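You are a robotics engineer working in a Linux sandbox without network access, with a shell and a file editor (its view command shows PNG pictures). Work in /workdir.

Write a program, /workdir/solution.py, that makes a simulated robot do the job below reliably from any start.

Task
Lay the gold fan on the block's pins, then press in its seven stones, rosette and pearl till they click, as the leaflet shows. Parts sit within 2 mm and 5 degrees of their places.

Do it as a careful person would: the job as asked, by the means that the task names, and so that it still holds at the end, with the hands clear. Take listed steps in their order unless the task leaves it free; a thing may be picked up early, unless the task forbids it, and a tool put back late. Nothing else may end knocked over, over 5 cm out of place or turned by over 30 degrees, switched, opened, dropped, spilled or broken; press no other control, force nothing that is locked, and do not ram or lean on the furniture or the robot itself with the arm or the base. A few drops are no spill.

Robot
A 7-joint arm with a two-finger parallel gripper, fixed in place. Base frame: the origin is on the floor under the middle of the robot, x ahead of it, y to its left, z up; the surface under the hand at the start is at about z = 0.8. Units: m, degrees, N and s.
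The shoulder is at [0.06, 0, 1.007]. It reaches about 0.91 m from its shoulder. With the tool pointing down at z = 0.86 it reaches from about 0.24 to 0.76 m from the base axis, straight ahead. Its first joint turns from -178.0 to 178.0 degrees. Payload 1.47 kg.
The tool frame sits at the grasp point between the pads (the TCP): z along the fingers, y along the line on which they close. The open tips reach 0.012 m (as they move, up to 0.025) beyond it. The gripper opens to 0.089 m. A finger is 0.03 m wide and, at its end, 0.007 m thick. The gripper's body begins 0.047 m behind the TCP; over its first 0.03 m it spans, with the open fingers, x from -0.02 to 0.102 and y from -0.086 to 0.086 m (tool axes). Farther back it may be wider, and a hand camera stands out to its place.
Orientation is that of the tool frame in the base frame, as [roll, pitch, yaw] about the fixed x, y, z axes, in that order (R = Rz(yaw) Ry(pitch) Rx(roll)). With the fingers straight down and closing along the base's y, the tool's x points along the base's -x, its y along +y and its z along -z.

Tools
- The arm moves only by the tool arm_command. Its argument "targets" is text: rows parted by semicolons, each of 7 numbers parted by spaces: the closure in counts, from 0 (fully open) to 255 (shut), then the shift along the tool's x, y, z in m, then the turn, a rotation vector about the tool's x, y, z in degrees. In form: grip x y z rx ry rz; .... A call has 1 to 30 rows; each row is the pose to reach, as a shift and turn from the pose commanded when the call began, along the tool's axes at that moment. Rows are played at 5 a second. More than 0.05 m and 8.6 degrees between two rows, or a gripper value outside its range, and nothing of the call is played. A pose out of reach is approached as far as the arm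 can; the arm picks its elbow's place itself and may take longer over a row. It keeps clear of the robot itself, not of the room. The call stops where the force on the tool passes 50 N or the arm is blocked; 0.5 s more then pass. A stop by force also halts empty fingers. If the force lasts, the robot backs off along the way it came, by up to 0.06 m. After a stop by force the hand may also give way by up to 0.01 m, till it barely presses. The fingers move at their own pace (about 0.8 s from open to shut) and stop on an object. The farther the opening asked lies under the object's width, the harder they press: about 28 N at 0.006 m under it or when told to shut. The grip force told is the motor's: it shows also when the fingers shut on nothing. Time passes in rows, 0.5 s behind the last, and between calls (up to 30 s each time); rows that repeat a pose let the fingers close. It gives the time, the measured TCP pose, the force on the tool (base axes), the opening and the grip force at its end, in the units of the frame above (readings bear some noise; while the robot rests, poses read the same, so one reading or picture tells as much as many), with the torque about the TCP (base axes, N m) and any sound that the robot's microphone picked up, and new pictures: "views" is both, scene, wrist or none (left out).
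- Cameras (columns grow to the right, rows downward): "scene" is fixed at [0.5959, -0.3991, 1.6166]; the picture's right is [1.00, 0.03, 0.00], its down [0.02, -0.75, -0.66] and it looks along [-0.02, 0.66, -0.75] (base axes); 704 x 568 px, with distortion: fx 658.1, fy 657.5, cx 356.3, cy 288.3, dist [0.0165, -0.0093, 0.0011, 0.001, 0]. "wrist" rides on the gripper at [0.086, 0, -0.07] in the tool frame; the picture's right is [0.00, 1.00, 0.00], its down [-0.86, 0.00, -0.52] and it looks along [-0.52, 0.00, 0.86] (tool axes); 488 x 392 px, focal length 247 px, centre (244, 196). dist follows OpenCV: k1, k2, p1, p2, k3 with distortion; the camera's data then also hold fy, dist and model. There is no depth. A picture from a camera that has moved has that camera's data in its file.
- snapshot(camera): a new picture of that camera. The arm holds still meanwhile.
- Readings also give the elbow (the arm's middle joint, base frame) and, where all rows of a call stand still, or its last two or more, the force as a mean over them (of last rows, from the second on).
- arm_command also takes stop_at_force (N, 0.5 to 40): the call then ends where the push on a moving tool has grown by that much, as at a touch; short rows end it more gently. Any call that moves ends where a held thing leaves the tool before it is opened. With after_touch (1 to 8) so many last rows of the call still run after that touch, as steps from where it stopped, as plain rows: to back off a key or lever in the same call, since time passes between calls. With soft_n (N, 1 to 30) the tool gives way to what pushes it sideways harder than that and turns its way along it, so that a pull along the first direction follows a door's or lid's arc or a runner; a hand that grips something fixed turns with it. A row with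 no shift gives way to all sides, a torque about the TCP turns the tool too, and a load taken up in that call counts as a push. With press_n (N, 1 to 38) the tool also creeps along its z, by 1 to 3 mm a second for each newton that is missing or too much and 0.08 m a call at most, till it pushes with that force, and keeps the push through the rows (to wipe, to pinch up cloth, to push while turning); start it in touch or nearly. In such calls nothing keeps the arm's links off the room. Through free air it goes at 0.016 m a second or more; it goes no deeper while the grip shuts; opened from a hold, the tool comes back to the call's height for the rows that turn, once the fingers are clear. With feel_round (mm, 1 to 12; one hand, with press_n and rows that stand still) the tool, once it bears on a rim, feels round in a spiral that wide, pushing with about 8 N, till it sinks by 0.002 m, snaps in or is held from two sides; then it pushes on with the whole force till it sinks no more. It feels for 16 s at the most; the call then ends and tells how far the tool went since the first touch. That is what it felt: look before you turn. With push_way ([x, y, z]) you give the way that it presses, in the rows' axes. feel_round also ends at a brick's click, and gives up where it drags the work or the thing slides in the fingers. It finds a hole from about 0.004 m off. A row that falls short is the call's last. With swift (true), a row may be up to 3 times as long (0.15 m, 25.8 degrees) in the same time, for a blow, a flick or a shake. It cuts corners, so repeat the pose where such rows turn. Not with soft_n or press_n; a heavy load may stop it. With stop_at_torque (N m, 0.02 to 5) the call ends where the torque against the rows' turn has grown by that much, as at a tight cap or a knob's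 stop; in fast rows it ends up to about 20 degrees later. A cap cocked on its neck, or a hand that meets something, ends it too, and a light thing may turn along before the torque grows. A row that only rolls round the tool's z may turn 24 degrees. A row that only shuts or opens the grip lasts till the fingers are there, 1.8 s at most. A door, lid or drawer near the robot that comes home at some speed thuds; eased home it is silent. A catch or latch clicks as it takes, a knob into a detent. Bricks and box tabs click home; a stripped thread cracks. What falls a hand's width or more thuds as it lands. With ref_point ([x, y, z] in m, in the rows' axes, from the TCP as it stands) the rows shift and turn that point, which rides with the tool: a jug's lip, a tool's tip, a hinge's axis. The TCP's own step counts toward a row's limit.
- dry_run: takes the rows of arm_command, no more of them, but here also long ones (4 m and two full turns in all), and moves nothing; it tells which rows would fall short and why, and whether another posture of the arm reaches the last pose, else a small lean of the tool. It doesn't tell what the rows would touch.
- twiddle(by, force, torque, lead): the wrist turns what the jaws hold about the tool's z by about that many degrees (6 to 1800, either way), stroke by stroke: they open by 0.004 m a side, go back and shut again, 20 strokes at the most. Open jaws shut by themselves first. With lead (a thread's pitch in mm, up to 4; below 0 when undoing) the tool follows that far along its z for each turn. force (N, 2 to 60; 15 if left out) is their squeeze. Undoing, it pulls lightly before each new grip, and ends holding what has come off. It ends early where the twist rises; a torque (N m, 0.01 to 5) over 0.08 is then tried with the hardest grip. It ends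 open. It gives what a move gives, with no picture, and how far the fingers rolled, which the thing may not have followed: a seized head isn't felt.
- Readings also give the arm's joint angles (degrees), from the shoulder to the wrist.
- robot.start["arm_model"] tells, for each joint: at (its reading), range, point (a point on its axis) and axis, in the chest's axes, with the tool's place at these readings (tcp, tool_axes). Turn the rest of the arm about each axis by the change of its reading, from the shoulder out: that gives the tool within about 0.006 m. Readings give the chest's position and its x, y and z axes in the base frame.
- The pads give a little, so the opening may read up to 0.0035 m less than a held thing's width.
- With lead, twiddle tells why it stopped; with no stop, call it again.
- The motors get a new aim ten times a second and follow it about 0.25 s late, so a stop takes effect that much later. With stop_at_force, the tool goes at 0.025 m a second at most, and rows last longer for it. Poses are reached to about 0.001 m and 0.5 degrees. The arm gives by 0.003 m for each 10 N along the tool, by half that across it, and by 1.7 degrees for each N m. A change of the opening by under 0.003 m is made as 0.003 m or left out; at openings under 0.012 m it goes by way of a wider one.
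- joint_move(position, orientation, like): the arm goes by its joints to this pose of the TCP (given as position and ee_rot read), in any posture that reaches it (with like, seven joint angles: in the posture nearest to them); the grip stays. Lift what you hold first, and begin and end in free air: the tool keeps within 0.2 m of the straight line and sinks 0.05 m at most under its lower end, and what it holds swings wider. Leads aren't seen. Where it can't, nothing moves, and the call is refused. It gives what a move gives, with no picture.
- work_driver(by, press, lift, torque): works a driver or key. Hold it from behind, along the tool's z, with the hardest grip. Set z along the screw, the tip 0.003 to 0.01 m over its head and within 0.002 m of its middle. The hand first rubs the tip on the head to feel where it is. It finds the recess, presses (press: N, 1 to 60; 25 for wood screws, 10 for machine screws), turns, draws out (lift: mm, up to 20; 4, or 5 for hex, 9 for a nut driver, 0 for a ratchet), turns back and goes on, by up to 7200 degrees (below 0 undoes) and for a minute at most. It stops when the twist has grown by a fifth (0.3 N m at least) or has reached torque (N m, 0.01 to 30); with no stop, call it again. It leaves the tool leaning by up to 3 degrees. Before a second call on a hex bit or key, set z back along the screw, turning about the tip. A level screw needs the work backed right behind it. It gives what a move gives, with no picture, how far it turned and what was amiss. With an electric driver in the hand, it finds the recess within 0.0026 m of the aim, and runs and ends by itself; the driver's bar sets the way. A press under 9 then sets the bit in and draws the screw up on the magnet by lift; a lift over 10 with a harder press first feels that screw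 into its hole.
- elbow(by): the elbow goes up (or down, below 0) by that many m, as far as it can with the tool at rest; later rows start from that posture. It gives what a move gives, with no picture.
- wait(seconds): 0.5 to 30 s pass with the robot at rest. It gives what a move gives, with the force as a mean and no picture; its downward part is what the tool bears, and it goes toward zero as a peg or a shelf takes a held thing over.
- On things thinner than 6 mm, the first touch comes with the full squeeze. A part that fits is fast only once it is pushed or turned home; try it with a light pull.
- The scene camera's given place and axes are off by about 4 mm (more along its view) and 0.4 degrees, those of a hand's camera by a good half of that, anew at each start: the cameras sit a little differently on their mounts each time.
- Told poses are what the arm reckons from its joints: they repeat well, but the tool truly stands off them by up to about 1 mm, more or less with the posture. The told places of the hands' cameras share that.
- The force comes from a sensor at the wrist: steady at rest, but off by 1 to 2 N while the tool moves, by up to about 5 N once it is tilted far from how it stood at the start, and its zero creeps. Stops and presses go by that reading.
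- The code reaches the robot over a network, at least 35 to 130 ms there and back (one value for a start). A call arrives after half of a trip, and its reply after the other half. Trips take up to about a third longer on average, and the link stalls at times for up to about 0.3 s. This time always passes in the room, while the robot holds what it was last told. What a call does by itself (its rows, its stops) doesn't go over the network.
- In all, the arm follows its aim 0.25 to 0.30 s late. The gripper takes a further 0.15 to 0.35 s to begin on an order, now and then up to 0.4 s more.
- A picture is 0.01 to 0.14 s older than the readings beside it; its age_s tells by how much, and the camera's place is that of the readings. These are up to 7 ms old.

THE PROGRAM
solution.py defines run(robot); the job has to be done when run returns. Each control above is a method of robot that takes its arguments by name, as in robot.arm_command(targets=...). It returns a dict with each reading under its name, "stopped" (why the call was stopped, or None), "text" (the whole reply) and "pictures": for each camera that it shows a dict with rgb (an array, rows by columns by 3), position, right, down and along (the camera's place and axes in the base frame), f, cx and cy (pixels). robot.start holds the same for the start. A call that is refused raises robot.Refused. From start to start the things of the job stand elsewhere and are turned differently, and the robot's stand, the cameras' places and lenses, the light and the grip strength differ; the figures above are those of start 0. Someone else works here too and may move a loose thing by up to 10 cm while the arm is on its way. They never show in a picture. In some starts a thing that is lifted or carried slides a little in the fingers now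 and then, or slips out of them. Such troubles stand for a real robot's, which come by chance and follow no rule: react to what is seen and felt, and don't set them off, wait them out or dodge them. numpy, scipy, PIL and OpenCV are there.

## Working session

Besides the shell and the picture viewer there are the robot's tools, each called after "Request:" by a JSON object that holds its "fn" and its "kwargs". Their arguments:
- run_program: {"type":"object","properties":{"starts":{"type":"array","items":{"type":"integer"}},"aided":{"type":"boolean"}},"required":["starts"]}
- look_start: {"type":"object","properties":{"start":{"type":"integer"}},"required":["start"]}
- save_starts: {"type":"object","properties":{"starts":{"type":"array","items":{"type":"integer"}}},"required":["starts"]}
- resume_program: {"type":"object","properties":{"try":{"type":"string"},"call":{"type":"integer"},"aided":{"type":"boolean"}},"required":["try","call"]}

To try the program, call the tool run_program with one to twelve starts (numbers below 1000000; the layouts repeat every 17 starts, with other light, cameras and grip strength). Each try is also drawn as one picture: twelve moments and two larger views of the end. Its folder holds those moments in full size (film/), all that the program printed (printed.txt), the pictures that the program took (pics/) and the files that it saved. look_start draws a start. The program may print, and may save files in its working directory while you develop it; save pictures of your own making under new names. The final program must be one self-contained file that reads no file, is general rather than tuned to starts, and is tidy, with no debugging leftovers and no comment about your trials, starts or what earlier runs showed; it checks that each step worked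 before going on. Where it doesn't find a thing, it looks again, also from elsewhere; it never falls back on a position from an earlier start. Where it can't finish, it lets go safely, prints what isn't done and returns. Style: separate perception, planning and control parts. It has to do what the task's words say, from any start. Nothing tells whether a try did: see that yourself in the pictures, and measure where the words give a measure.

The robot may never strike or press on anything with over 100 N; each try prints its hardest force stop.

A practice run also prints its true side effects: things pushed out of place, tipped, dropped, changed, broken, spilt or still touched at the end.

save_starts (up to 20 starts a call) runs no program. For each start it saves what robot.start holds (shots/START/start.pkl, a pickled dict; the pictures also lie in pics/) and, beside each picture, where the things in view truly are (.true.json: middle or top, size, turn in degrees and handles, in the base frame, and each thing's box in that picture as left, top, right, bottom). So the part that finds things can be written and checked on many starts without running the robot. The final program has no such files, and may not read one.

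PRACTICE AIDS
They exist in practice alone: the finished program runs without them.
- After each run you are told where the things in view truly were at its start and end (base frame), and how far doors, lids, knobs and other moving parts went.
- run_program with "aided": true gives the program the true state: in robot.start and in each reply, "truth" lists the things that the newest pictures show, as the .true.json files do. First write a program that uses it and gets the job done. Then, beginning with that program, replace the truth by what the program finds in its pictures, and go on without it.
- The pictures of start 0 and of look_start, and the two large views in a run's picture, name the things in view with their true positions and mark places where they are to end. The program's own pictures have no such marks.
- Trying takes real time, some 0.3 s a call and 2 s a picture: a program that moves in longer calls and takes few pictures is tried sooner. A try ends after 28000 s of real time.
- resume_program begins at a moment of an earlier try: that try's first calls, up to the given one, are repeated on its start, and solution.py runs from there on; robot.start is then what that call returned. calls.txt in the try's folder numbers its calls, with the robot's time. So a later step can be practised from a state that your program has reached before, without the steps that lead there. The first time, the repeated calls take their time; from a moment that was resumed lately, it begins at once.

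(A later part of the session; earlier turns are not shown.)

View /workdir/m0.png

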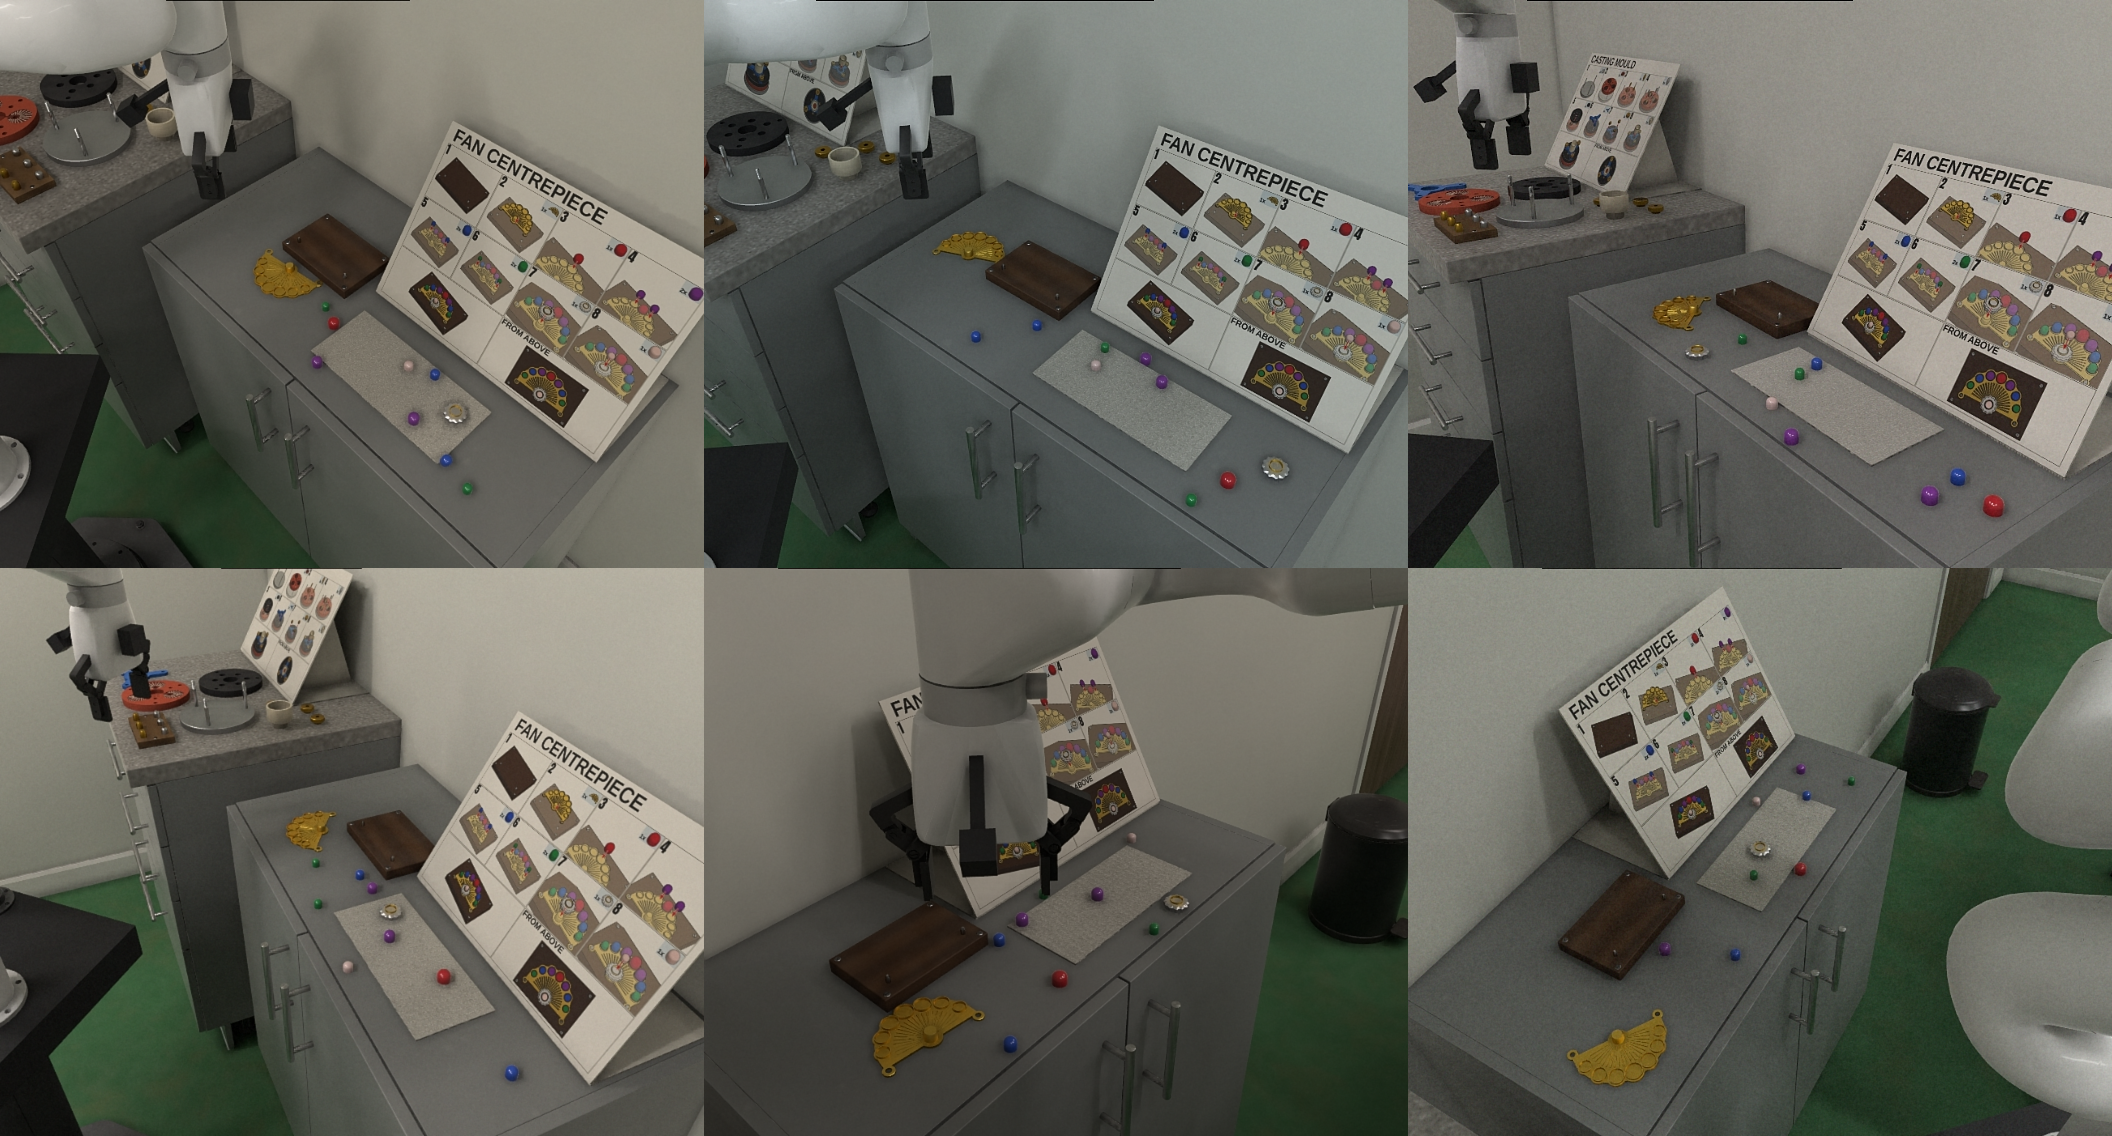

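View /workdir/m1.png

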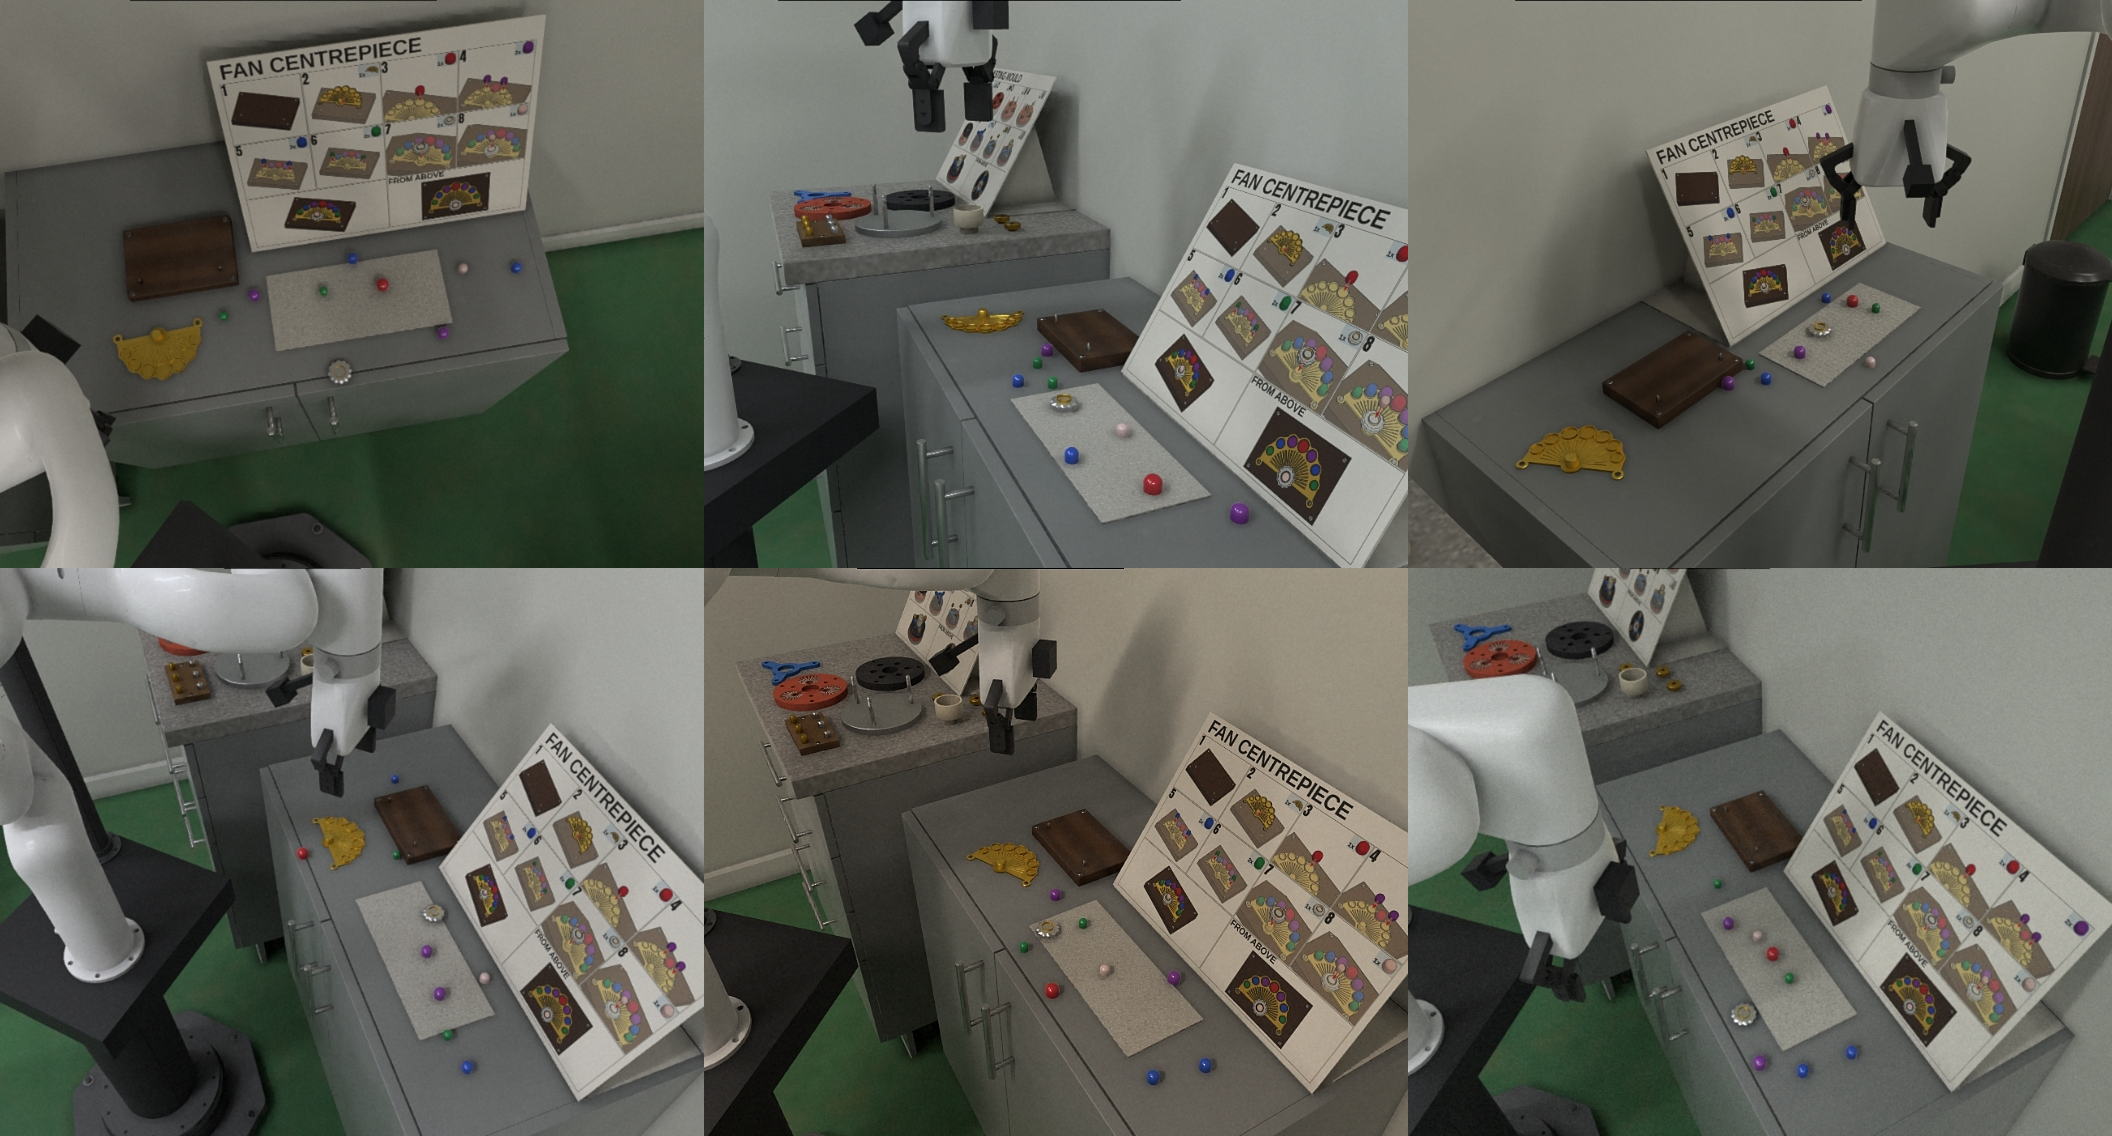

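View /workdir/m2.png

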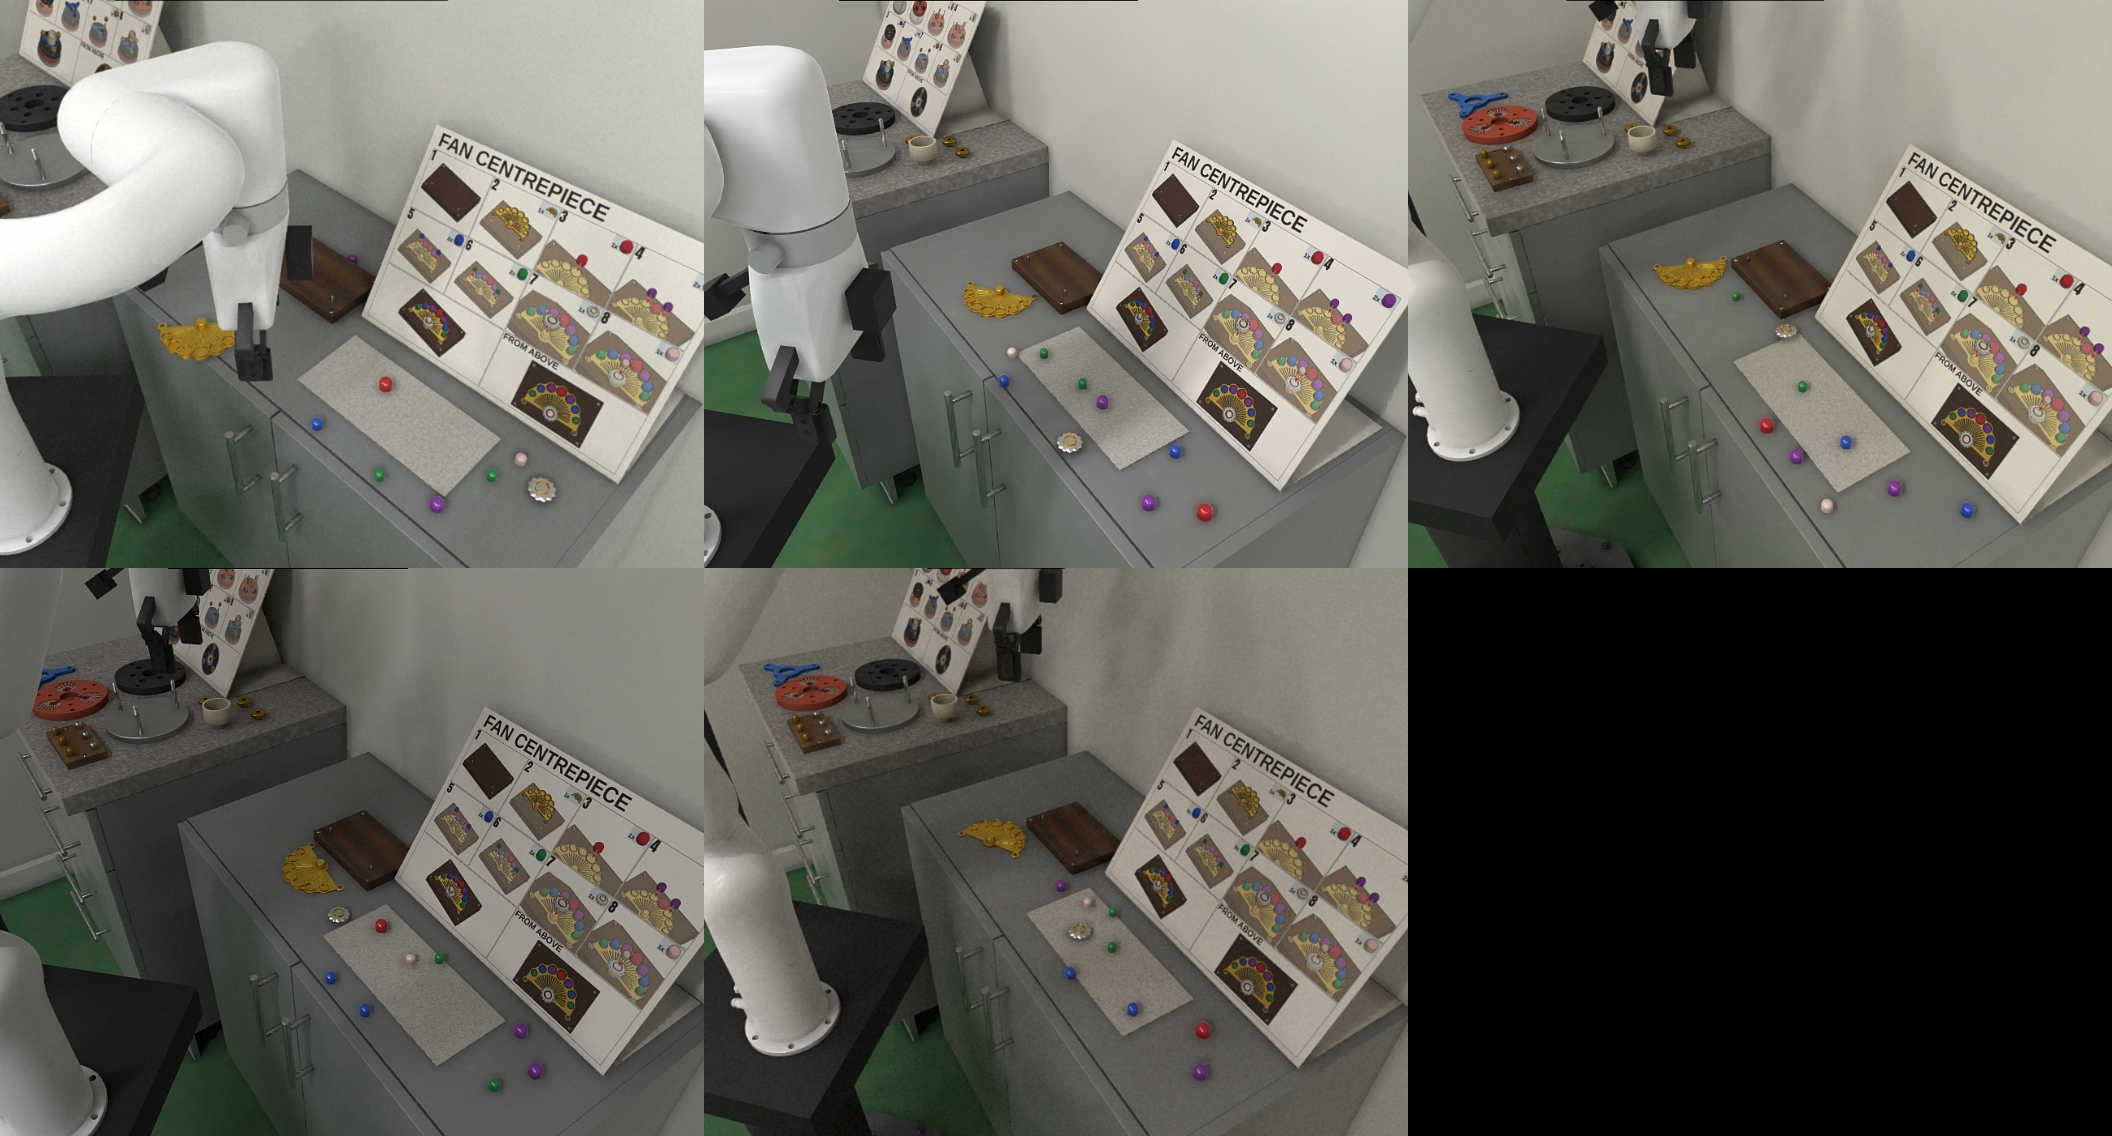

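```bash
cd /workdir; python3 -c "
import json,pickle
for i in range(17):
    d=pickle.load(open(f'shots/{i}/start.pkl','rb'))
    print('==',i,d['position'],d['ee_rot'],d['joint angles'],d['chest position'],d['pictures']['wrist']['f'], d['pictures']['wrist'].keys()-{'rgb','position','right','down','along','f','cx','cy','age_s'}, d['pictures']['scene']['position'])
    for t in json.load(open(f'shots/{i}/pics/000_scene.true.json'))['things']:
        print('   ',t['name'],t['centre'],t['yaw'],t['tilt'],t['foot_top_z'], t['size'] if i<2 else '')
" | head -210
python3 -c "
import cv2
a=cv2.imread('shots/7/pics/000_scene.png')[150:568,400:704]
b=cv2.imread('shots/3/pics/000_scene.png')[130:548,400:704]
import numpy as np
cv2.imwrite('z.png',cv2.resize(np.hstack([a,b]),None,fx=3,fy=3,interpolation=cv2.INTER_CUBIC))"
```

```text
== 0 [0.403, 0.2765, 1.085] [180.0, -0.1, 180.0] [39.2, -7.3, -0.3, 105.5, 0.0, 81.8, -141.1] [-0.0002, 0.0001, 1.007] 247.3 set() [ 0.5959 -0.3991  1.6166]
    fan setting [0.453, 0.337, 0.807] 142.0 0 [0.8, 0.814] [0.13, 0.078, 0.014]
    green stone [0.533, 0.274, 0.807] 145.0 0 [0.8, 0.814] [0.013, 0.013, 0.014]
    blue stone [0.71, 0.008, 0.809] 30.0 16 [0.799, 0.819] [0.015, 0.015, 0.015]
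    purple stone [0.526, 0.164, 0.808] 24.0 0 [0.8, 0.815] [0.017, 0.017, 0.015]
    red stone [0.547, 0.24, 0.808] 131.0 0 [0.8, 0.816] [0.019, 0.019, 0.016]
    purple stone [0.668, 0.07, 0.811] 106.0 0 [0.803, 0.818] [0.017, 0.017, 0.015]
    blue stone [0.702, 0.145, 0.81] 46.0 0 [0.803, 0.818] [0.015, 0.015, 0.015]
    green stone [0.734, -0.03, 0.807] -108.0 0 [0.8, 0.814] [0.013, 0.013, 0.014]
    rosette [0.727, 0.081, 0.809] 105.0 0 [0.803, 0.815] [0.032, 0.032, 0.012]
    pearl [0.663, 0.16, 0.81] -28.0 0 [0.803, 0.816] [0.014, 0.014, 0.013]
== 1 [0.3815, 0.3737, 1.081] [-179.9, 0.0, -180.0] [48.9, 3.0, 0.4, 94.7, 0.0, 82.4, -130.7] [-0.0, -0.0001, 1.007] 247.3 set() [ 0.5015 -0.4469  1.5781]
    fan setting [0.431, 0.565, 0.807] -23.0 0 [0.8, 0.814] [0.13, 0.078, 0.014]
    green stone [0.695, 0.033, 0.807] -55.0 0 [0.8, 0.814] [0.013, 0.013, 0.014]
    blue stone [0.434, 0.338, 0.807] 33.0 0 [0.8, 0.815] [0.015, 0.015, 0.015]
    purple stone [0.695, 0.22, 0.811] -36.0 0 [0.803, 0.818] [0.017, 0.017, 0.015]
    red stone [0.746, 0.056, 0.808] -33.0 0 [0.8, 0.816] [0.019, 0.019, 0.016]
    purple stone [0.681, 0.269, 0.808] 4.0 0 [0.8, 0.815] [0.017, 0.017, 0.015]
    blue stone [0.527, 0.354, 0.807] 8.0 0 [0.8, 0.815] [0.015, 0.015, 0.015]
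    green stone [0.624, 0.294, 0.81] 49.0 0 [0.803, 0.817] [0.013, 0.013, 0.014]
    rosette [0.81, 0.069, 0.806] -60.0 0 [0.8, 0.812] [0.032, 0.032, 0.012]
    pearl [0.607, 0.26, 0.81] 68.0 0 [0.803, 0.816] [0.014, 0.014, 0.013]
    pouring funnel [0.209, 0.706, 0.893] -45.0 0 [0.87, 0.916] [0.054, 0.054, 0.046]
    clamp nut [0.276, 0.749, 0.877] -45.0 0 [0.87, 0.884] [0.03, 0.03, 0.014]
== 2 [0.1139, 0.4264, 1.0592] [-179.9, 0.0, 179.9] [82.5, -9.6, 0.3, 112.1, 0.0, 77.6, -97.2] [0.0002, 0.0, 1.007] 247.3 set() [ 0.603  -0.4898  1.2523]
    fan setting [0.327, 0.51, 0.807] 89.0 0 [0.8, 0.814] 
    green stone [0.535, 0.321, 0.81] -71.0 0 [0.803, 0.817] 
    blue stone [0.555, 0.352, 0.81] 131.0 0 [0.803, 0.818] 
    purple stone [0.683, 0.1, 0.808] -78.0 0 [0.8, 0.815] 
    red stone [0.742, 0.094, 0.808] 73.0 0 [0.8, 0.816] 
    purple stone [0.539, 0.181, 0.808] 141.0 0 [0.8, 0.815] 
    blue stone [0.714, 0.135, 0.807] -43.0 0 [0.8, 0.815] 
    green stone [0.444, 0.418, 0.807] 149.0 0 [0.8, 0.814] 
    rosette [0.39, 0.369, 0.806] 140.0 0 [0.8, 0.812] 
    pearl [0.509, 0.249, 0.807] 124.0 0 [0.8, 0.813] 
    pouring funnel [0.138, 0.777, 0.893] -45.0 0 [0.87, 0.916] 
    mould table [-0.003, 0.76, 0.907] -45.0 0 [0.87, 0.944] 
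    clamp nut [0.205, 0.82, 0.877] -45.0 0 [0.87, 0.884] 
== 3 [0.0918, 0.3782, 1.051] [180.0, 0.0, 180.0] [85.2, -19.4, 0.0, 122.7, 0.0, 76.7, -94.8] [-0.0, 0.0, 1.0069] 247.3 set() [ 0.7735 -0.3865  1.4409]
    fan setting [0.347, 0.493, 0.807] 100.0 0 [0.8, 0.814] 
    green stone [0.45, 0.301, 0.807] -149.0 0 [0.8, 0.814] 
    blue stone [0.779, 0.104, 0.807] 2.0 0 [0.8, 0.815] 
    purple stone [0.577, 0.268, 0.811] 162.0 0 [0.803, 0.818] 
    red stone [0.669, 0.219, 0.811] 32.0 0 [0.803, 0.819] 
    purple stone [0.515, 0.367, 0.808] 5.0 0 [0.8, 0.815] 
    blue stone [0.485, 0.393, 0.807] 127.0 0 [0.8, 0.815] 
    green stone [0.404, 0.397, 0.807] -50.0 0 [0.8, 0.814] 
    rosette [0.561, 0.321, 0.809] -84.0 0 [0.803, 0.815] 
    pearl [0.542, 0.193, 0.807] 116.0 0 [0.8, 0.813] 
    mould table [0.032, 0.725, 0.907] -45.0 0 [0.87, 0.944] 
    pouring funnel [0.173, 0.742, 0.893] -45.0 0 [0.87, 0.916] 
== 4 [0.2675, 0.4211, 1.0547] [-180.0, 0.0, -180.0] [63.5, -2.0, 0.3, 104.8, 0.0, 77.2, -116.2] [0.0002, 0.0, 1.007] 247.3 set() [-0.2572  0.3987  1.4059]
    fan setting [0.354, 0.511, 0.807] -51.0 0 [0.8, 0.814] 
    green stone [0.588, 0.361, 0.807] -162.0 0 [0.8, 0.814] 
    blue stone [0.493, 0.422, 0.807] 131.0 0 [0.8, 0.815] 
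    purple stone [0.528, 0.392, 0.811] -87.0 0 [0.803, 0.818] 
    red stone [0.414, 0.351, 0.808] -105.0 0 [0.8, 0.816] 
    purple stone [0.576, 0.288, 0.811] 138.0 0 [0.803, 0.818] 
    blue stone [0.317, 0.411, 0.807] 125.0 0 [0.8, 0.815] 
    green stone [0.5, 0.224, 0.807] 129.0 0 [0.8, 0.814] 
    rosette [0.554, 0.184, 0.806] 93.0 0 [0.8, 0.812] 
    pearl [0.724, 0.219, 0.807] 163.0 0 [0.8, 0.813] 
== 5 [0.3767, -0.108, 1.0865] [-180.0, 0.0, -180.0] [-84.2, -44.3, 42.6, 121.6, 28.3, 93.6, 131.0] [-0.0, -0.0, 1.0069] 247.3 set() [-0.131   0.4347  1.6138]
    fan setting [0.338, 0.485, 0.807] 104.0 0 [0.8, 0.814] 
    green stone [0.583, 0.253, 0.81] -117.0 0 [0.803, 0.817] 
    blue stone [0.737, 0.117, 0.81] 52.0 0 [0.803, 0.818] 
    purple stone [0.483, 0.41, 0.808] 59.0 0 [0.8, 0.815] 
    red stone [0.578, 0.179, 0.808] -175.0 0 [0.8, 0.816] 
    purple stone [0.812, 0.104, 0.808] -93.0 0 [0.8, 0.815] 
    blue stone [0.447, 0.316, 0.807] -40.0 0 [0.8, 0.815] 
    green stone [0.756, 0.027, 0.807] 150.0 0 [0.8, 0.814] 
    rosette [0.635, 0.228, 0.809] -35.0 0 [0.803, 0.815] 
    pearl [0.75, 0.204, 0.807] -165.0 0 [0.8, 0.813] 
== 6 [0.2169, 0.2981, 1.1056] [-180.0, 0.0, 180.0] [61.6, -26.8, 0.4, 119.7, 0.2, 87.1, -118.0] [-0.0, -0.0, 1.0071] 247.3 set() [0.3001 0.0096 1.7869]
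    fan setting [0.311, 0.358, 0.807] 138.0 0 [0.8, 0.814] 
    green stone [0.52, 0.22, 0.81] -40.0 0 [0.803, 0.817] 
    blue stone [0.587, 0.216, 0.809] 31.0 19 [0.799, 0.819] 
    purple stone [0.456, 0.3, 0.808] -27.0 0 [0.8, 0.815] 
    red stone [0.578, 0.156, 0.811] 124.0 0 [0.803, 0.819] 
    purple stone [0.569, 0.043, 0.808] 170.0 0 [0.8, 0.815] 
    blue stone [0.716, 0.009, 0.807] 143.0 0 [0.8, 0.815] 
    green stone [0.405, 0.317, 0.807] -70.0 0 [0.8, 0.814] 
    rosette [0.437, 0.131, 0.806] -1.0 0 [0.8, 0.812] 
    pearl [0.669, 0.073, 0.807] -10.0 0 [0.8, 0.813] 
== 7 [0.3768, 0.1075, 1.1422] [180.0, 0.0, 179.9] [83.2, -39.4, -39.7, 111.1, -24.3, 100.2, -134.0] [-0.0001, 0.0001, 1.0069] 247.3 set() [ 0.7833 -0.5808  1.2239]
    fan setting [0.258, 0.365, 0.807] -147.0 0 [0.8, 0.814] 
    green stone [0.44, 0.208, 0.807] 78.0 0 [0.8, 0.814] 
    blue stone [0.398, 0.195, 0.807] 101.0 0 [0.8, 0.815] 
    purple stone [0.704, 0.027, 0.808] -46.0 0 [0.8, 0.815] 
    red stone [0.62, 0.036, 0.811] -42.0 0 [0.803, 0.819] 
    purple stone [0.393, 0.296, 0.808] 141.0 0 [0.8, 0.815] 
    blue stone [0.528, 0.054, 0.81] -113.0 0 [0.803, 0.818] 
    green stone [0.398, 0.254, 0.807] -69.0 0 [0.8, 0.814] 
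    rosette [0.475, 0.16, 0.809] -81.0 0 [0.803, 0.815] 
    pearl [0.559, 0.125, 0.81] 177.0 0 [0.803, 0.816] 
    leaflet [0.724, 0.193, 0.933] -45.0 0 [0.8, 1.065] 
== 8 [0.417, 0.1556, 1.0513] [-180.0, -0.1, 179.9] [69.8, -23.2, -38.3, 120.4, -14.4, 78.6, -143.3] [-0.0002, -0.0, 1.007] 247.3 set() [-0.3427  0.369   1.4225]
    fan setting [0.314, 0.535, 0.807] -103.0 0 [0.8, 0.814] 
    green stone [0.584, 0.115, 0.81] 163.0 0 [0.803, 0.817] 
    blue stone [0.428, 0.3, 0.807] 137.0 0 [0.8, 0.815] 
    purple stone [0.421, 0.351, 0.808] -150.0 0 [0.8, 0.815] 
    red stone [0.606, 0.147, 0.811] -79.0 0 [0.803, 0.819] 
    purple stone [0.479, 0.247, 0.811] 40.0 0 [0.803, 0.818] 
    blue stone [0.625, 0.186, 0.807] -81.0 0 [0.8, 0.815] 
    green stone [0.46, 0.319, 0.807] -53.0 0 [0.8, 0.814] 
    rosette [0.535, 0.21, 0.809] -57.0 0 [0.803, 0.815] 
    pearl [0.453, 0.151, 0.807] -152.0 0 [0.8, 0.813] 
    leaflet [0.724, 0.264, 0.933] -45.0 0 [0.8, 1.065] 
== 9 [0.3985, 0.2242, 1.0851] [180.0, 0.0, 180.0] [51.7, -14.7, -15.6, 112.2, -4.0, 81.9, -142.9] [0.0001, -0.0001, 1.007] 247.3 set() [ 0.6797 -0.3499  1.6187]
    fan setting [0.328, 0.338, 0.807] -47.0 0 [0.8, 0.814] 
    green stone [0.624, 0.062, 0.807] 25.0 0 [0.8, 0.814] 
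    blue stone [0.353, 0.521, 0.807] -99.0 0 [0.8, 0.815] 
    purple stone [0.592, 0.116, 0.811] -35.0 0 [0.803, 0.818] 
    red stone [0.283, 0.275, 0.807] -20.0 9 [0.797, 0.817] 
    purple stone [0.55, 0.175, 0.811] -58.0 0 [0.803, 0.818] 
    blue stone [0.662, 0.03, 0.807] -62.0 0 [0.8, 0.815] 
    green stone [0.432, 0.34, 0.807] 36.0 0 [0.8, 0.814] 
    rosette [0.534, 0.248, 0.809] -39.0 0 [0.803, 0.815] 
    pearl [0.643, 0.17, 0.807] 71.0 0 [0.8, 0.813] 
    leaflet [0.724, 0.264, 0.933] -45.0 0 [0.8, 1.065] 
== 10 [0.4015, 0.3523, 1.0744] [-179.9, 0.1, -180.0] [44.5, 2.3, 1.5, 96.6, -0.1, 81.1, -134.0] [-0.0001, -0.0001, 1.0072] 247.3 set() [ 0.6845 -0.426   1.5007]
    fan setting [0.366, 0.399, 0.807] -19.0 0 [0.8, 0.814] 
    green stone [0.451, 0.213, 0.807] 130.0 0 [0.8, 0.814] 
    blue stone [0.661, 0.055, 0.807] -19.0 0 [0.8, 0.815] 
    purple stone [0.664, 0.212, 0.809] 6.0 15 [0.799, 0.82] 
    red stone [0.511, 0.148, 0.808] 153.0 0 [0.8, 0.816] 
    purple stone [0.463, 0.331, 0.808] 30.0 0 [0.8, 0.815] 
    blue stone [0.718, 0.087, 0.807] -118.0 0 [0.8, 0.815] 
    green stone [0.52, 0.279, 0.81] 67.0 0 [0.803, 0.817] 
    rosette [0.473, 0.254, 0.809] -139.0 0 [0.803, 0.815] 
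    pearl [0.571, 0.199, 0.81] -85.0 0 [0.803, 0.816] 
    leaflet [0.759, 0.3, 0.933] -45.0 0 [0.8, 1.065] 
== 11 [0.4161, 0.0307, 1.0603] [-179.9, 0.1, -180.0] [81.1, -48.6, -50.6, 122.0, -35.6, 93.0, -139.9] [-0.0001, -0.0001, 1.0069] 247.3 set() [ 0.6755 -0.2738  1.5622]
    fan setting [0.301, 0.459, 0.807] -75.0 0 [0.8, 0.814] 
    green stone [0.572, 0.217, 0.81] 77.0 0 [0.803, 0.817] 
    blue stone [0.677, 0.134, 0.807] 109.0 0 [0.8, 0.815] 
    purple stone [0.569, 0.086, 0.808] -4.0 0 [0.8, 0.815] 
    red stone [0.538, 0.25, 0.811] 99.0 0 [0.803, 0.819] 
    purple stone [0.458, 0.284, 0.811] 98.0 0 [0.803, 0.818] 
    blue stone [0.623, 0.092, 0.807] -52.0 0 [0.8, 0.815] 
    green stone [0.414, 0.358, 0.807] 157.0 0 [0.8, 0.814] 
    rosette [0.528, 0.146, 0.806] 14.0 0 [0.8, 0.812] 
    pearl [0.507, 0.274, 0.81] -16.0 0 [0.803, 0.816] 
== 12 [0.3918, -0.0053, 1.0691] [180.0, 0.0, -180.0] [81.7, -59.6, -47.5, 123.2, -40.5, 102.2, -137.4] [0.0, -0.0001, 1.0069] 247.3 set() [ 0.4706 -0.4927  1.5839]
    fan setting [0.266, 0.232, 0.807] -174.0 0 [0.8, 0.814] 
    green stone [0.515, -0.001, 0.807] 6.0 0 [0.8, 0.814] 
    purple stone [0.582, -0.042, 0.808] 1.0 0 [0.8, 0.815] 
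    red stone [0.53, 0.137, 0.811] 93.0 0 [0.803, 0.819] 
    purple stone [0.489, 0.4, 0.808] 175.0 0 [0.8, 0.815] 
    blue stone [0.437, 0.076, 0.807] -102.0 0 [0.8, 0.815] 
    green stone [0.653, -0.004, 0.807] -62.0 0 [0.8, 0.814] 
    rosette [0.71, -0.024, 0.806] 132.0 0 [0.8, 0.812] 
    pearl [0.692, 0.019, 0.807] -167.0 0 [0.8, 0.813] 
    leaflet [0.718, 0.198, 0.933] -44.0 0 [0.8, 1.065] 
== 13 [0.3624, -0.0013, 1.0831] [-180.0, 0.1, -179.9] [75.8, -58.9, -41.7, 125.2, -35.8, 102.9, -138.2] [-0.0001, 0.0001, 1.0069] 247.3 set() [ 0.6285 -0.3842  1.5081]
    fan setting [0.341, 0.481, 0.807] 173.0 0 [0.8, 0.814] 
    green stone [0.519, 0.316, 0.81] -95.0 0 [0.803, 0.817] 
    blue stone [0.408, 0.302, 0.807] 157.0 0 [0.8, 0.815] 
    purple stone [0.553, 0.286, 0.811] -14.0 0 [0.803, 0.818] 
    red stone [0.698, 0.139, 0.808] -112.0 0 [0.8, 0.816] 
    purple stone [0.632, 0.139, 0.808] 156.0 0 [0.8, 0.815] 
    blue stone [0.657, 0.223, 0.807] 49.0 0 [0.8, 0.815] 
    green stone [0.452, 0.367, 0.81] -113.0 0 [0.803, 0.817] 
    rosette [0.522, 0.209, 0.806] -122.0 0 [0.8, 0.812] 
    pearl [0.404, 0.36, 0.808] 176.0 16 [0.799, 0.817] 
== 14 [0.2764, 0.3556, 1.1481] [180.0, 0.0, 180.0] [57.3, -10.0, 1.2, 97.8, 0.2, 92.1, -121.5] [-0.0, 0.0001, 1.0071] 247.3 set() [ 0.6228 -0.5153  1.5247]
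    fan setting [0.285, 0.336, 0.807] -155.0 0 [0.8, 0.814] 
    green stone [0.518, 0.123, 0.81] -39.0 0 [0.803, 0.817] 
    blue stone [0.744, -0.02, 0.807] -77.0 0 [0.8, 0.815] 
    purple stone [0.658, -0.01, 0.808] 58.0 0 [0.8, 0.815] 
    red stone [0.484, 0.047, 0.808] 89.0 0 [0.8, 0.816] 
    purple stone [0.533, 0.007, 0.808] -159.0 0 [0.8, 0.815] 
    blue stone [0.591, 0.042, 0.81] 26.0 0 [0.803, 0.818] 
    green stone [0.374, 0.292, 0.807] 120.0 0 [0.8, 0.814] 
    rosette [0.471, 0.229, 0.808] -1.0 7 [0.799, 0.817] 
    pearl [0.582, -0.053, 0.807] -147.0 0 [0.8, 0.813] 
    pouring funnel [0.103, 0.6, 0.893] -45.0 0 [0.87, 0.916] 
    clamp nut [0.17, 0.643, 0.877] -45.0 0 [0.87, 0.884] 
== 15 [0.1021, 0.4778, 1.1429] [-180.0, 0.0, 180.0] [84.9, 2.5, 0.1, 85.0, 0.0, 92.6, -95.0] [-0.0002, -0.0001, 1.0071] 247.3 set() [ 0.5026 -0.3536  1.5234]
    fan setting [0.282, 0.428, 0.807] 126.0 0 [0.8, 0.814] 
    green stone [0.59, 0.097, 0.807] 119.0 0 [0.8, 0.814] 
    blue stone [0.365, 0.218, 0.807] 75.0 0 [0.8, 0.815] 
    purple stone [0.638, 0.124, 0.808] -73.0 0 [0.8, 0.815] 
    red stone [0.42, 0.323, 0.811] 58.0 0 [0.803, 0.819] 
    purple stone [0.621, 0.179, 0.808] 2.0 0 [0.8, 0.815] 
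    blue stone [0.421, 0.174, 0.807] -34.0 0 [0.8, 0.815] 
    green stone [0.509, 0.277, 0.81] -133.0 0 [0.803, 0.817] 
    rosette [0.353, 0.338, 0.806] 57.0 0 [0.8, 0.812] 
    pearl [0.469, 0.268, 0.81] 172.0 0 [0.803, 0.816] 
    pouring funnel [0.032, 0.742, 0.893] -45.0 0 [0.87, 0.916] 
    clamp nut [0.099, 0.785, 0.877] -45.0 0 [0.87, 0.884] 
    mould table [-0.109, 0.725, 0.907] -45.0 0 [0.87, 0.944] 
== 16 [0.3005, 0.3636, 1.1499] [179.9, 0.1, 179.9] [56.2, -6.1, 0.3, 93.6, 0.0, 92.5, -123.5] [0.0, 0.0001, 1.007] 247.3 set() [ 0.5647 -0.453   1.4901]
    fan setting [0.232, 0.404, 0.807] -17.0 0 [0.8, 0.814] 
    green stone [0.48, 0.181, 0.81] 117.0 0 [0.803, 0.817] 
    blue stone [0.433, 0.12, 0.809] -7.0 16 [0.799, 0.819] 
    purple stone [0.62, 0.012, 0.808] -7.0 0 [0.8, 0.815] 
    red stone [0.618, 0.072, 0.808] -57.0 0 [0.8, 0.816] 
    purple stone [0.375, 0.294, 0.808] 18.0 0 [0.8, 0.815] 
    blue stone [0.527, 0.08, 0.81] 142.0 0 [0.803, 0.818] 
    green stone [0.468, 0.253, 0.81] -137.0 0 [0.803, 0.817] 
    rosette [0.427, 0.201, 0.809] -117.0 0 [0.803, 0.815] 
    pearl [0.426, 0.264, 0.81] 83.0 0 [0.803, 0.816] 
```

View /workdir/z.png

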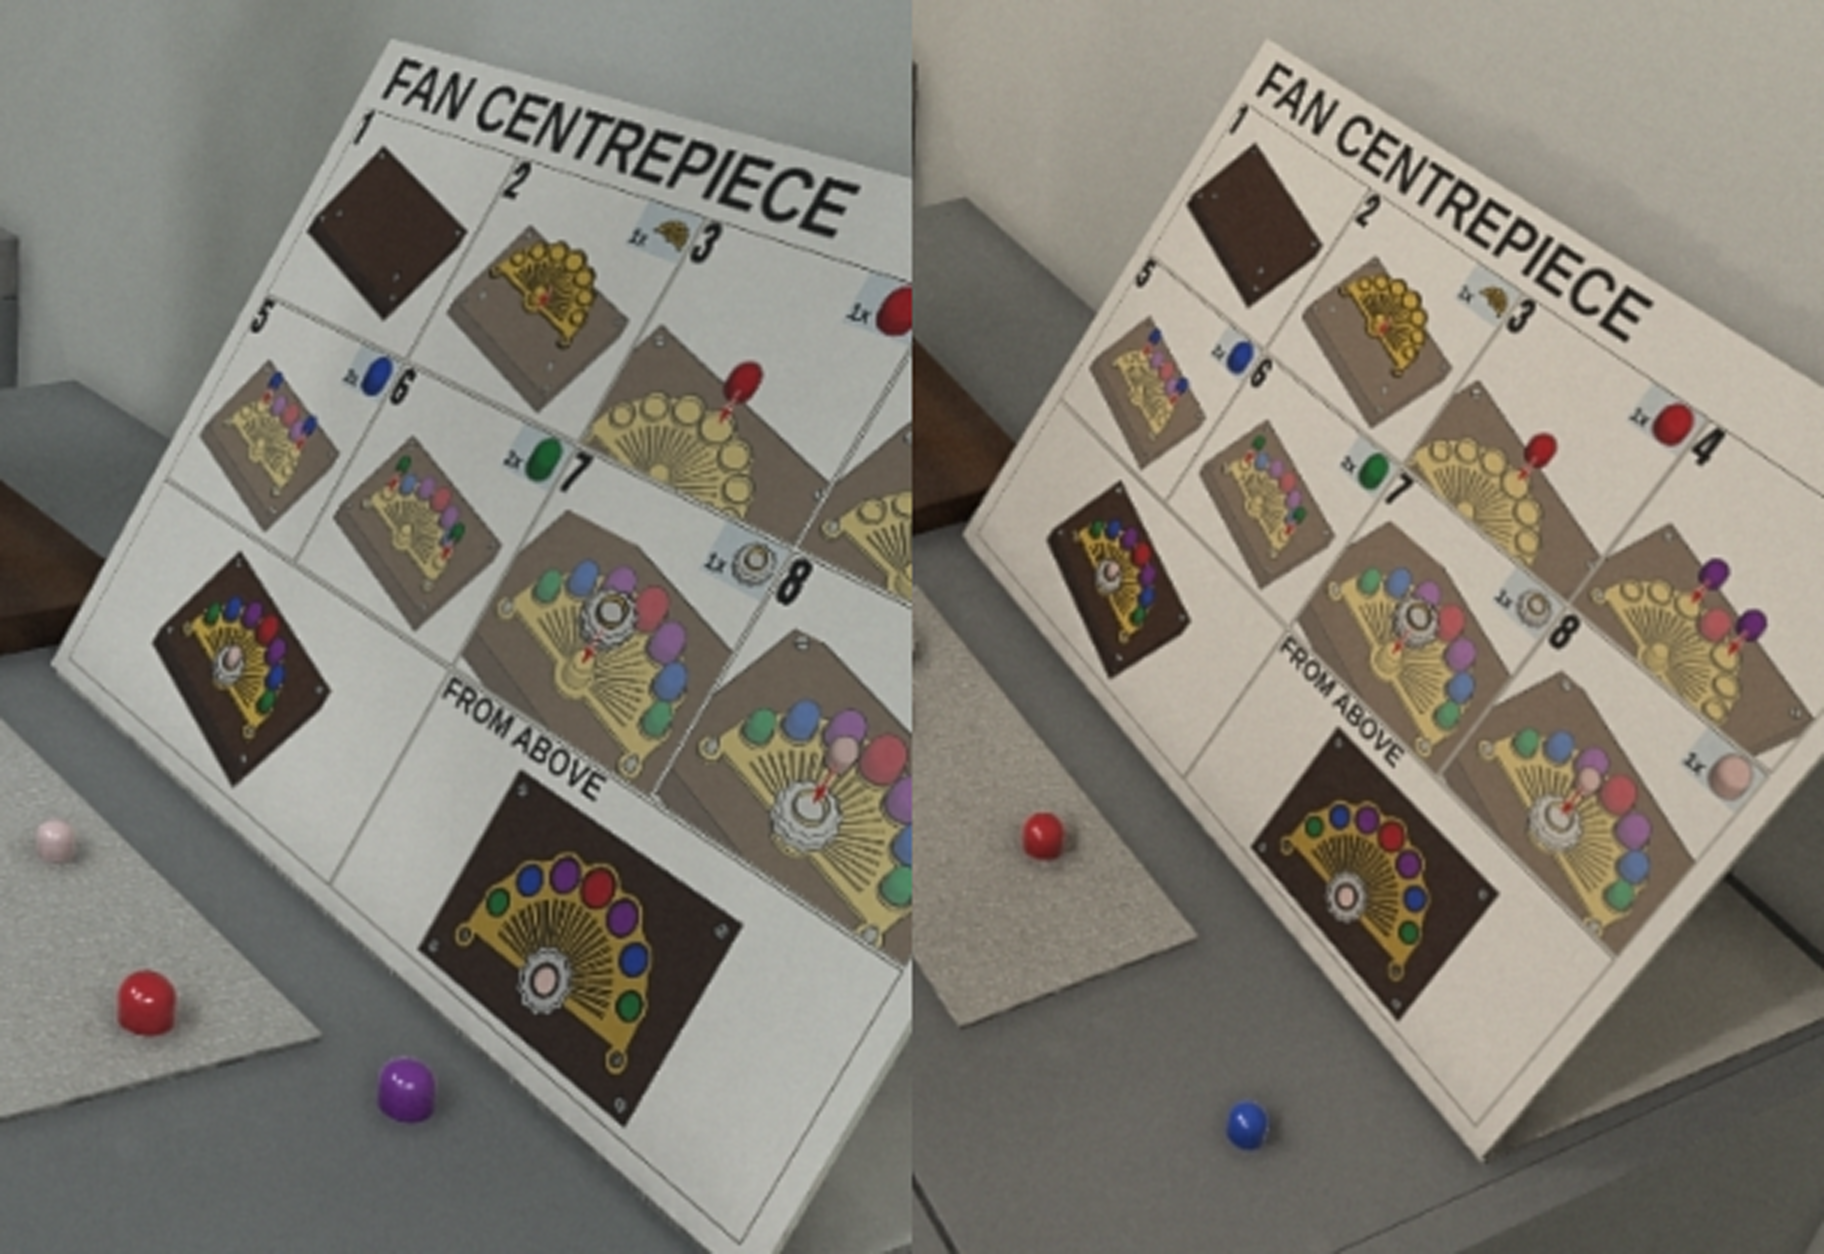

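```bash
mkdir -p /workdir/dev; cd /workdir; cat > dev/base.py <<'EOF'
import numpy as np, cv2, pickle, time
from scipy.spatial.transform import Rotation as Rot

def Rof(r): return Rot.from_euler('xyz', r['ee_rot'], degrees=True).as_matrix()
def down(yaw, tilt=0):
    """tool x points along yaw (deg); tilt about tool y"""
    a=np.radians(yaw); x=np.array([np.cos(a),np.sin(a),0]); z=np.array([0,0,-1.]); y=np.cross(z,x)
    return np.c_[x,y,z]@Rot.from_euler('y',tilt,degrees=True).as_matrix()
class Arm:
    def __init__(s, robot):
        s.robot=robot; s.r=robot.start; s.grip=0; s.log=[]
    @property
    def p(s): return np.array(s.r['position'],float)
    @property
    def R(s): return Rof(s.r)
    def rows(s,p,R,grip,step=0.04,ang=8,hold=0):
        R0=s.R; d=R0.T@(np.array(p)-s.p); w=Rot.from_matrix(R0.T@R).as_rotvec(degrees=True)
        n=int(max(1,np.ceil(np.linalg.norm(d)/step),np.ceil(np.linalg.norm(w)/ang)))
        ks=list(range(1,n+1))+[n]*hold
        return ';'.join('%d %.5f %.5f %.5f %.3f %.3f %.3f'%(grip,*(d*k/n),*(w*k/n)) for k in ks)
    def go(s,p,R=None,grip=None,step=0.04,ang=8,hold=0,**kw):
        if grip is not None: s.grip=grip
        if R is None: R=s.R
        s.r=s.robot.arm_command(targets=s.rows(p,R,s.grip,step,ang,hold),**kw)
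        return s.r
    def snap(s,tag='',cam='wrist'):
        r=s.robot.snapshot(camera=cam)
        s.log.append(dict(tag=tag,pic=r['pictures'][cam],r={k:v for k,v in s.r.items() if k!='pictures'},truth=r.get('truth')))
        return r['pictures'][cam]
    def save(s,name='log.pkl'): pickle.dump(s.log,open(name,'wb'))
EOF
cat dev/base.py > solution.py; cat >> solution.py <<'EOF'
def run(robot):
    a=Arm(robot)
    print(robot.start['truth'])
    import os; print(os.getcwd())
    def look(t,yaw,tilt,dist,tag):
        R=down(yaw,tilt)
        al=R@np.array([-0.52,0,0.855]); c=np.array(t)-al*dist
        p=c-R@np.array([0.086,0,-0.07])
        r=a.go(p,R); print(tag,np.round(p,4)); print(r['text'])
        a.snap(tag)
    fan=[0.453,0.337,0.803]
    look(fan,225,0,0.25,'fan')
    look(fan,225,0,0.15,'fan')
    look(fan,225,15,0.13,'fan')
    look(fan,225,31,0.16,'fan')
    blk=[0.52,0.39,0.82]
    look(blk,225,0,0.25,'blk')
    look(blk,225,0,0.16,'blk')
    a.go(a.p+[0,0,0.1])
    look([0.727,0.081,0.809],200,0,0.25,'ros')
    look([0.727,0.081,0.809],200,0,0.15,'ros')
    a.go(a.p+[0,0,0.03])
    p=np.array([0.62,0.14,0.9])
    a.go(p,down(225))
    for g in [0,60,120,160,190,210,230,255]:
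        r=a.go(p,down(225),grip=g,hold=5); print(g,r['grip_width'],r['gripper_force']); a.snap('g%d'%g)
    for g in [255,210,180,120]:
        a.go([0.62,0.14,0.84],down(225),grip=g,hold=3)
        r=a.go([0.62,0.14,0.80],down(225),step=0.002,stop_at_force=3); print(g); print(r['text'])
    a.go(p)
    print(robot.dry_run(targets=a.rows([0.82,0.1,0.83],down(180),0,step=1,ang=400)))
    a.save()
EOF
```

```text
(no output)
```

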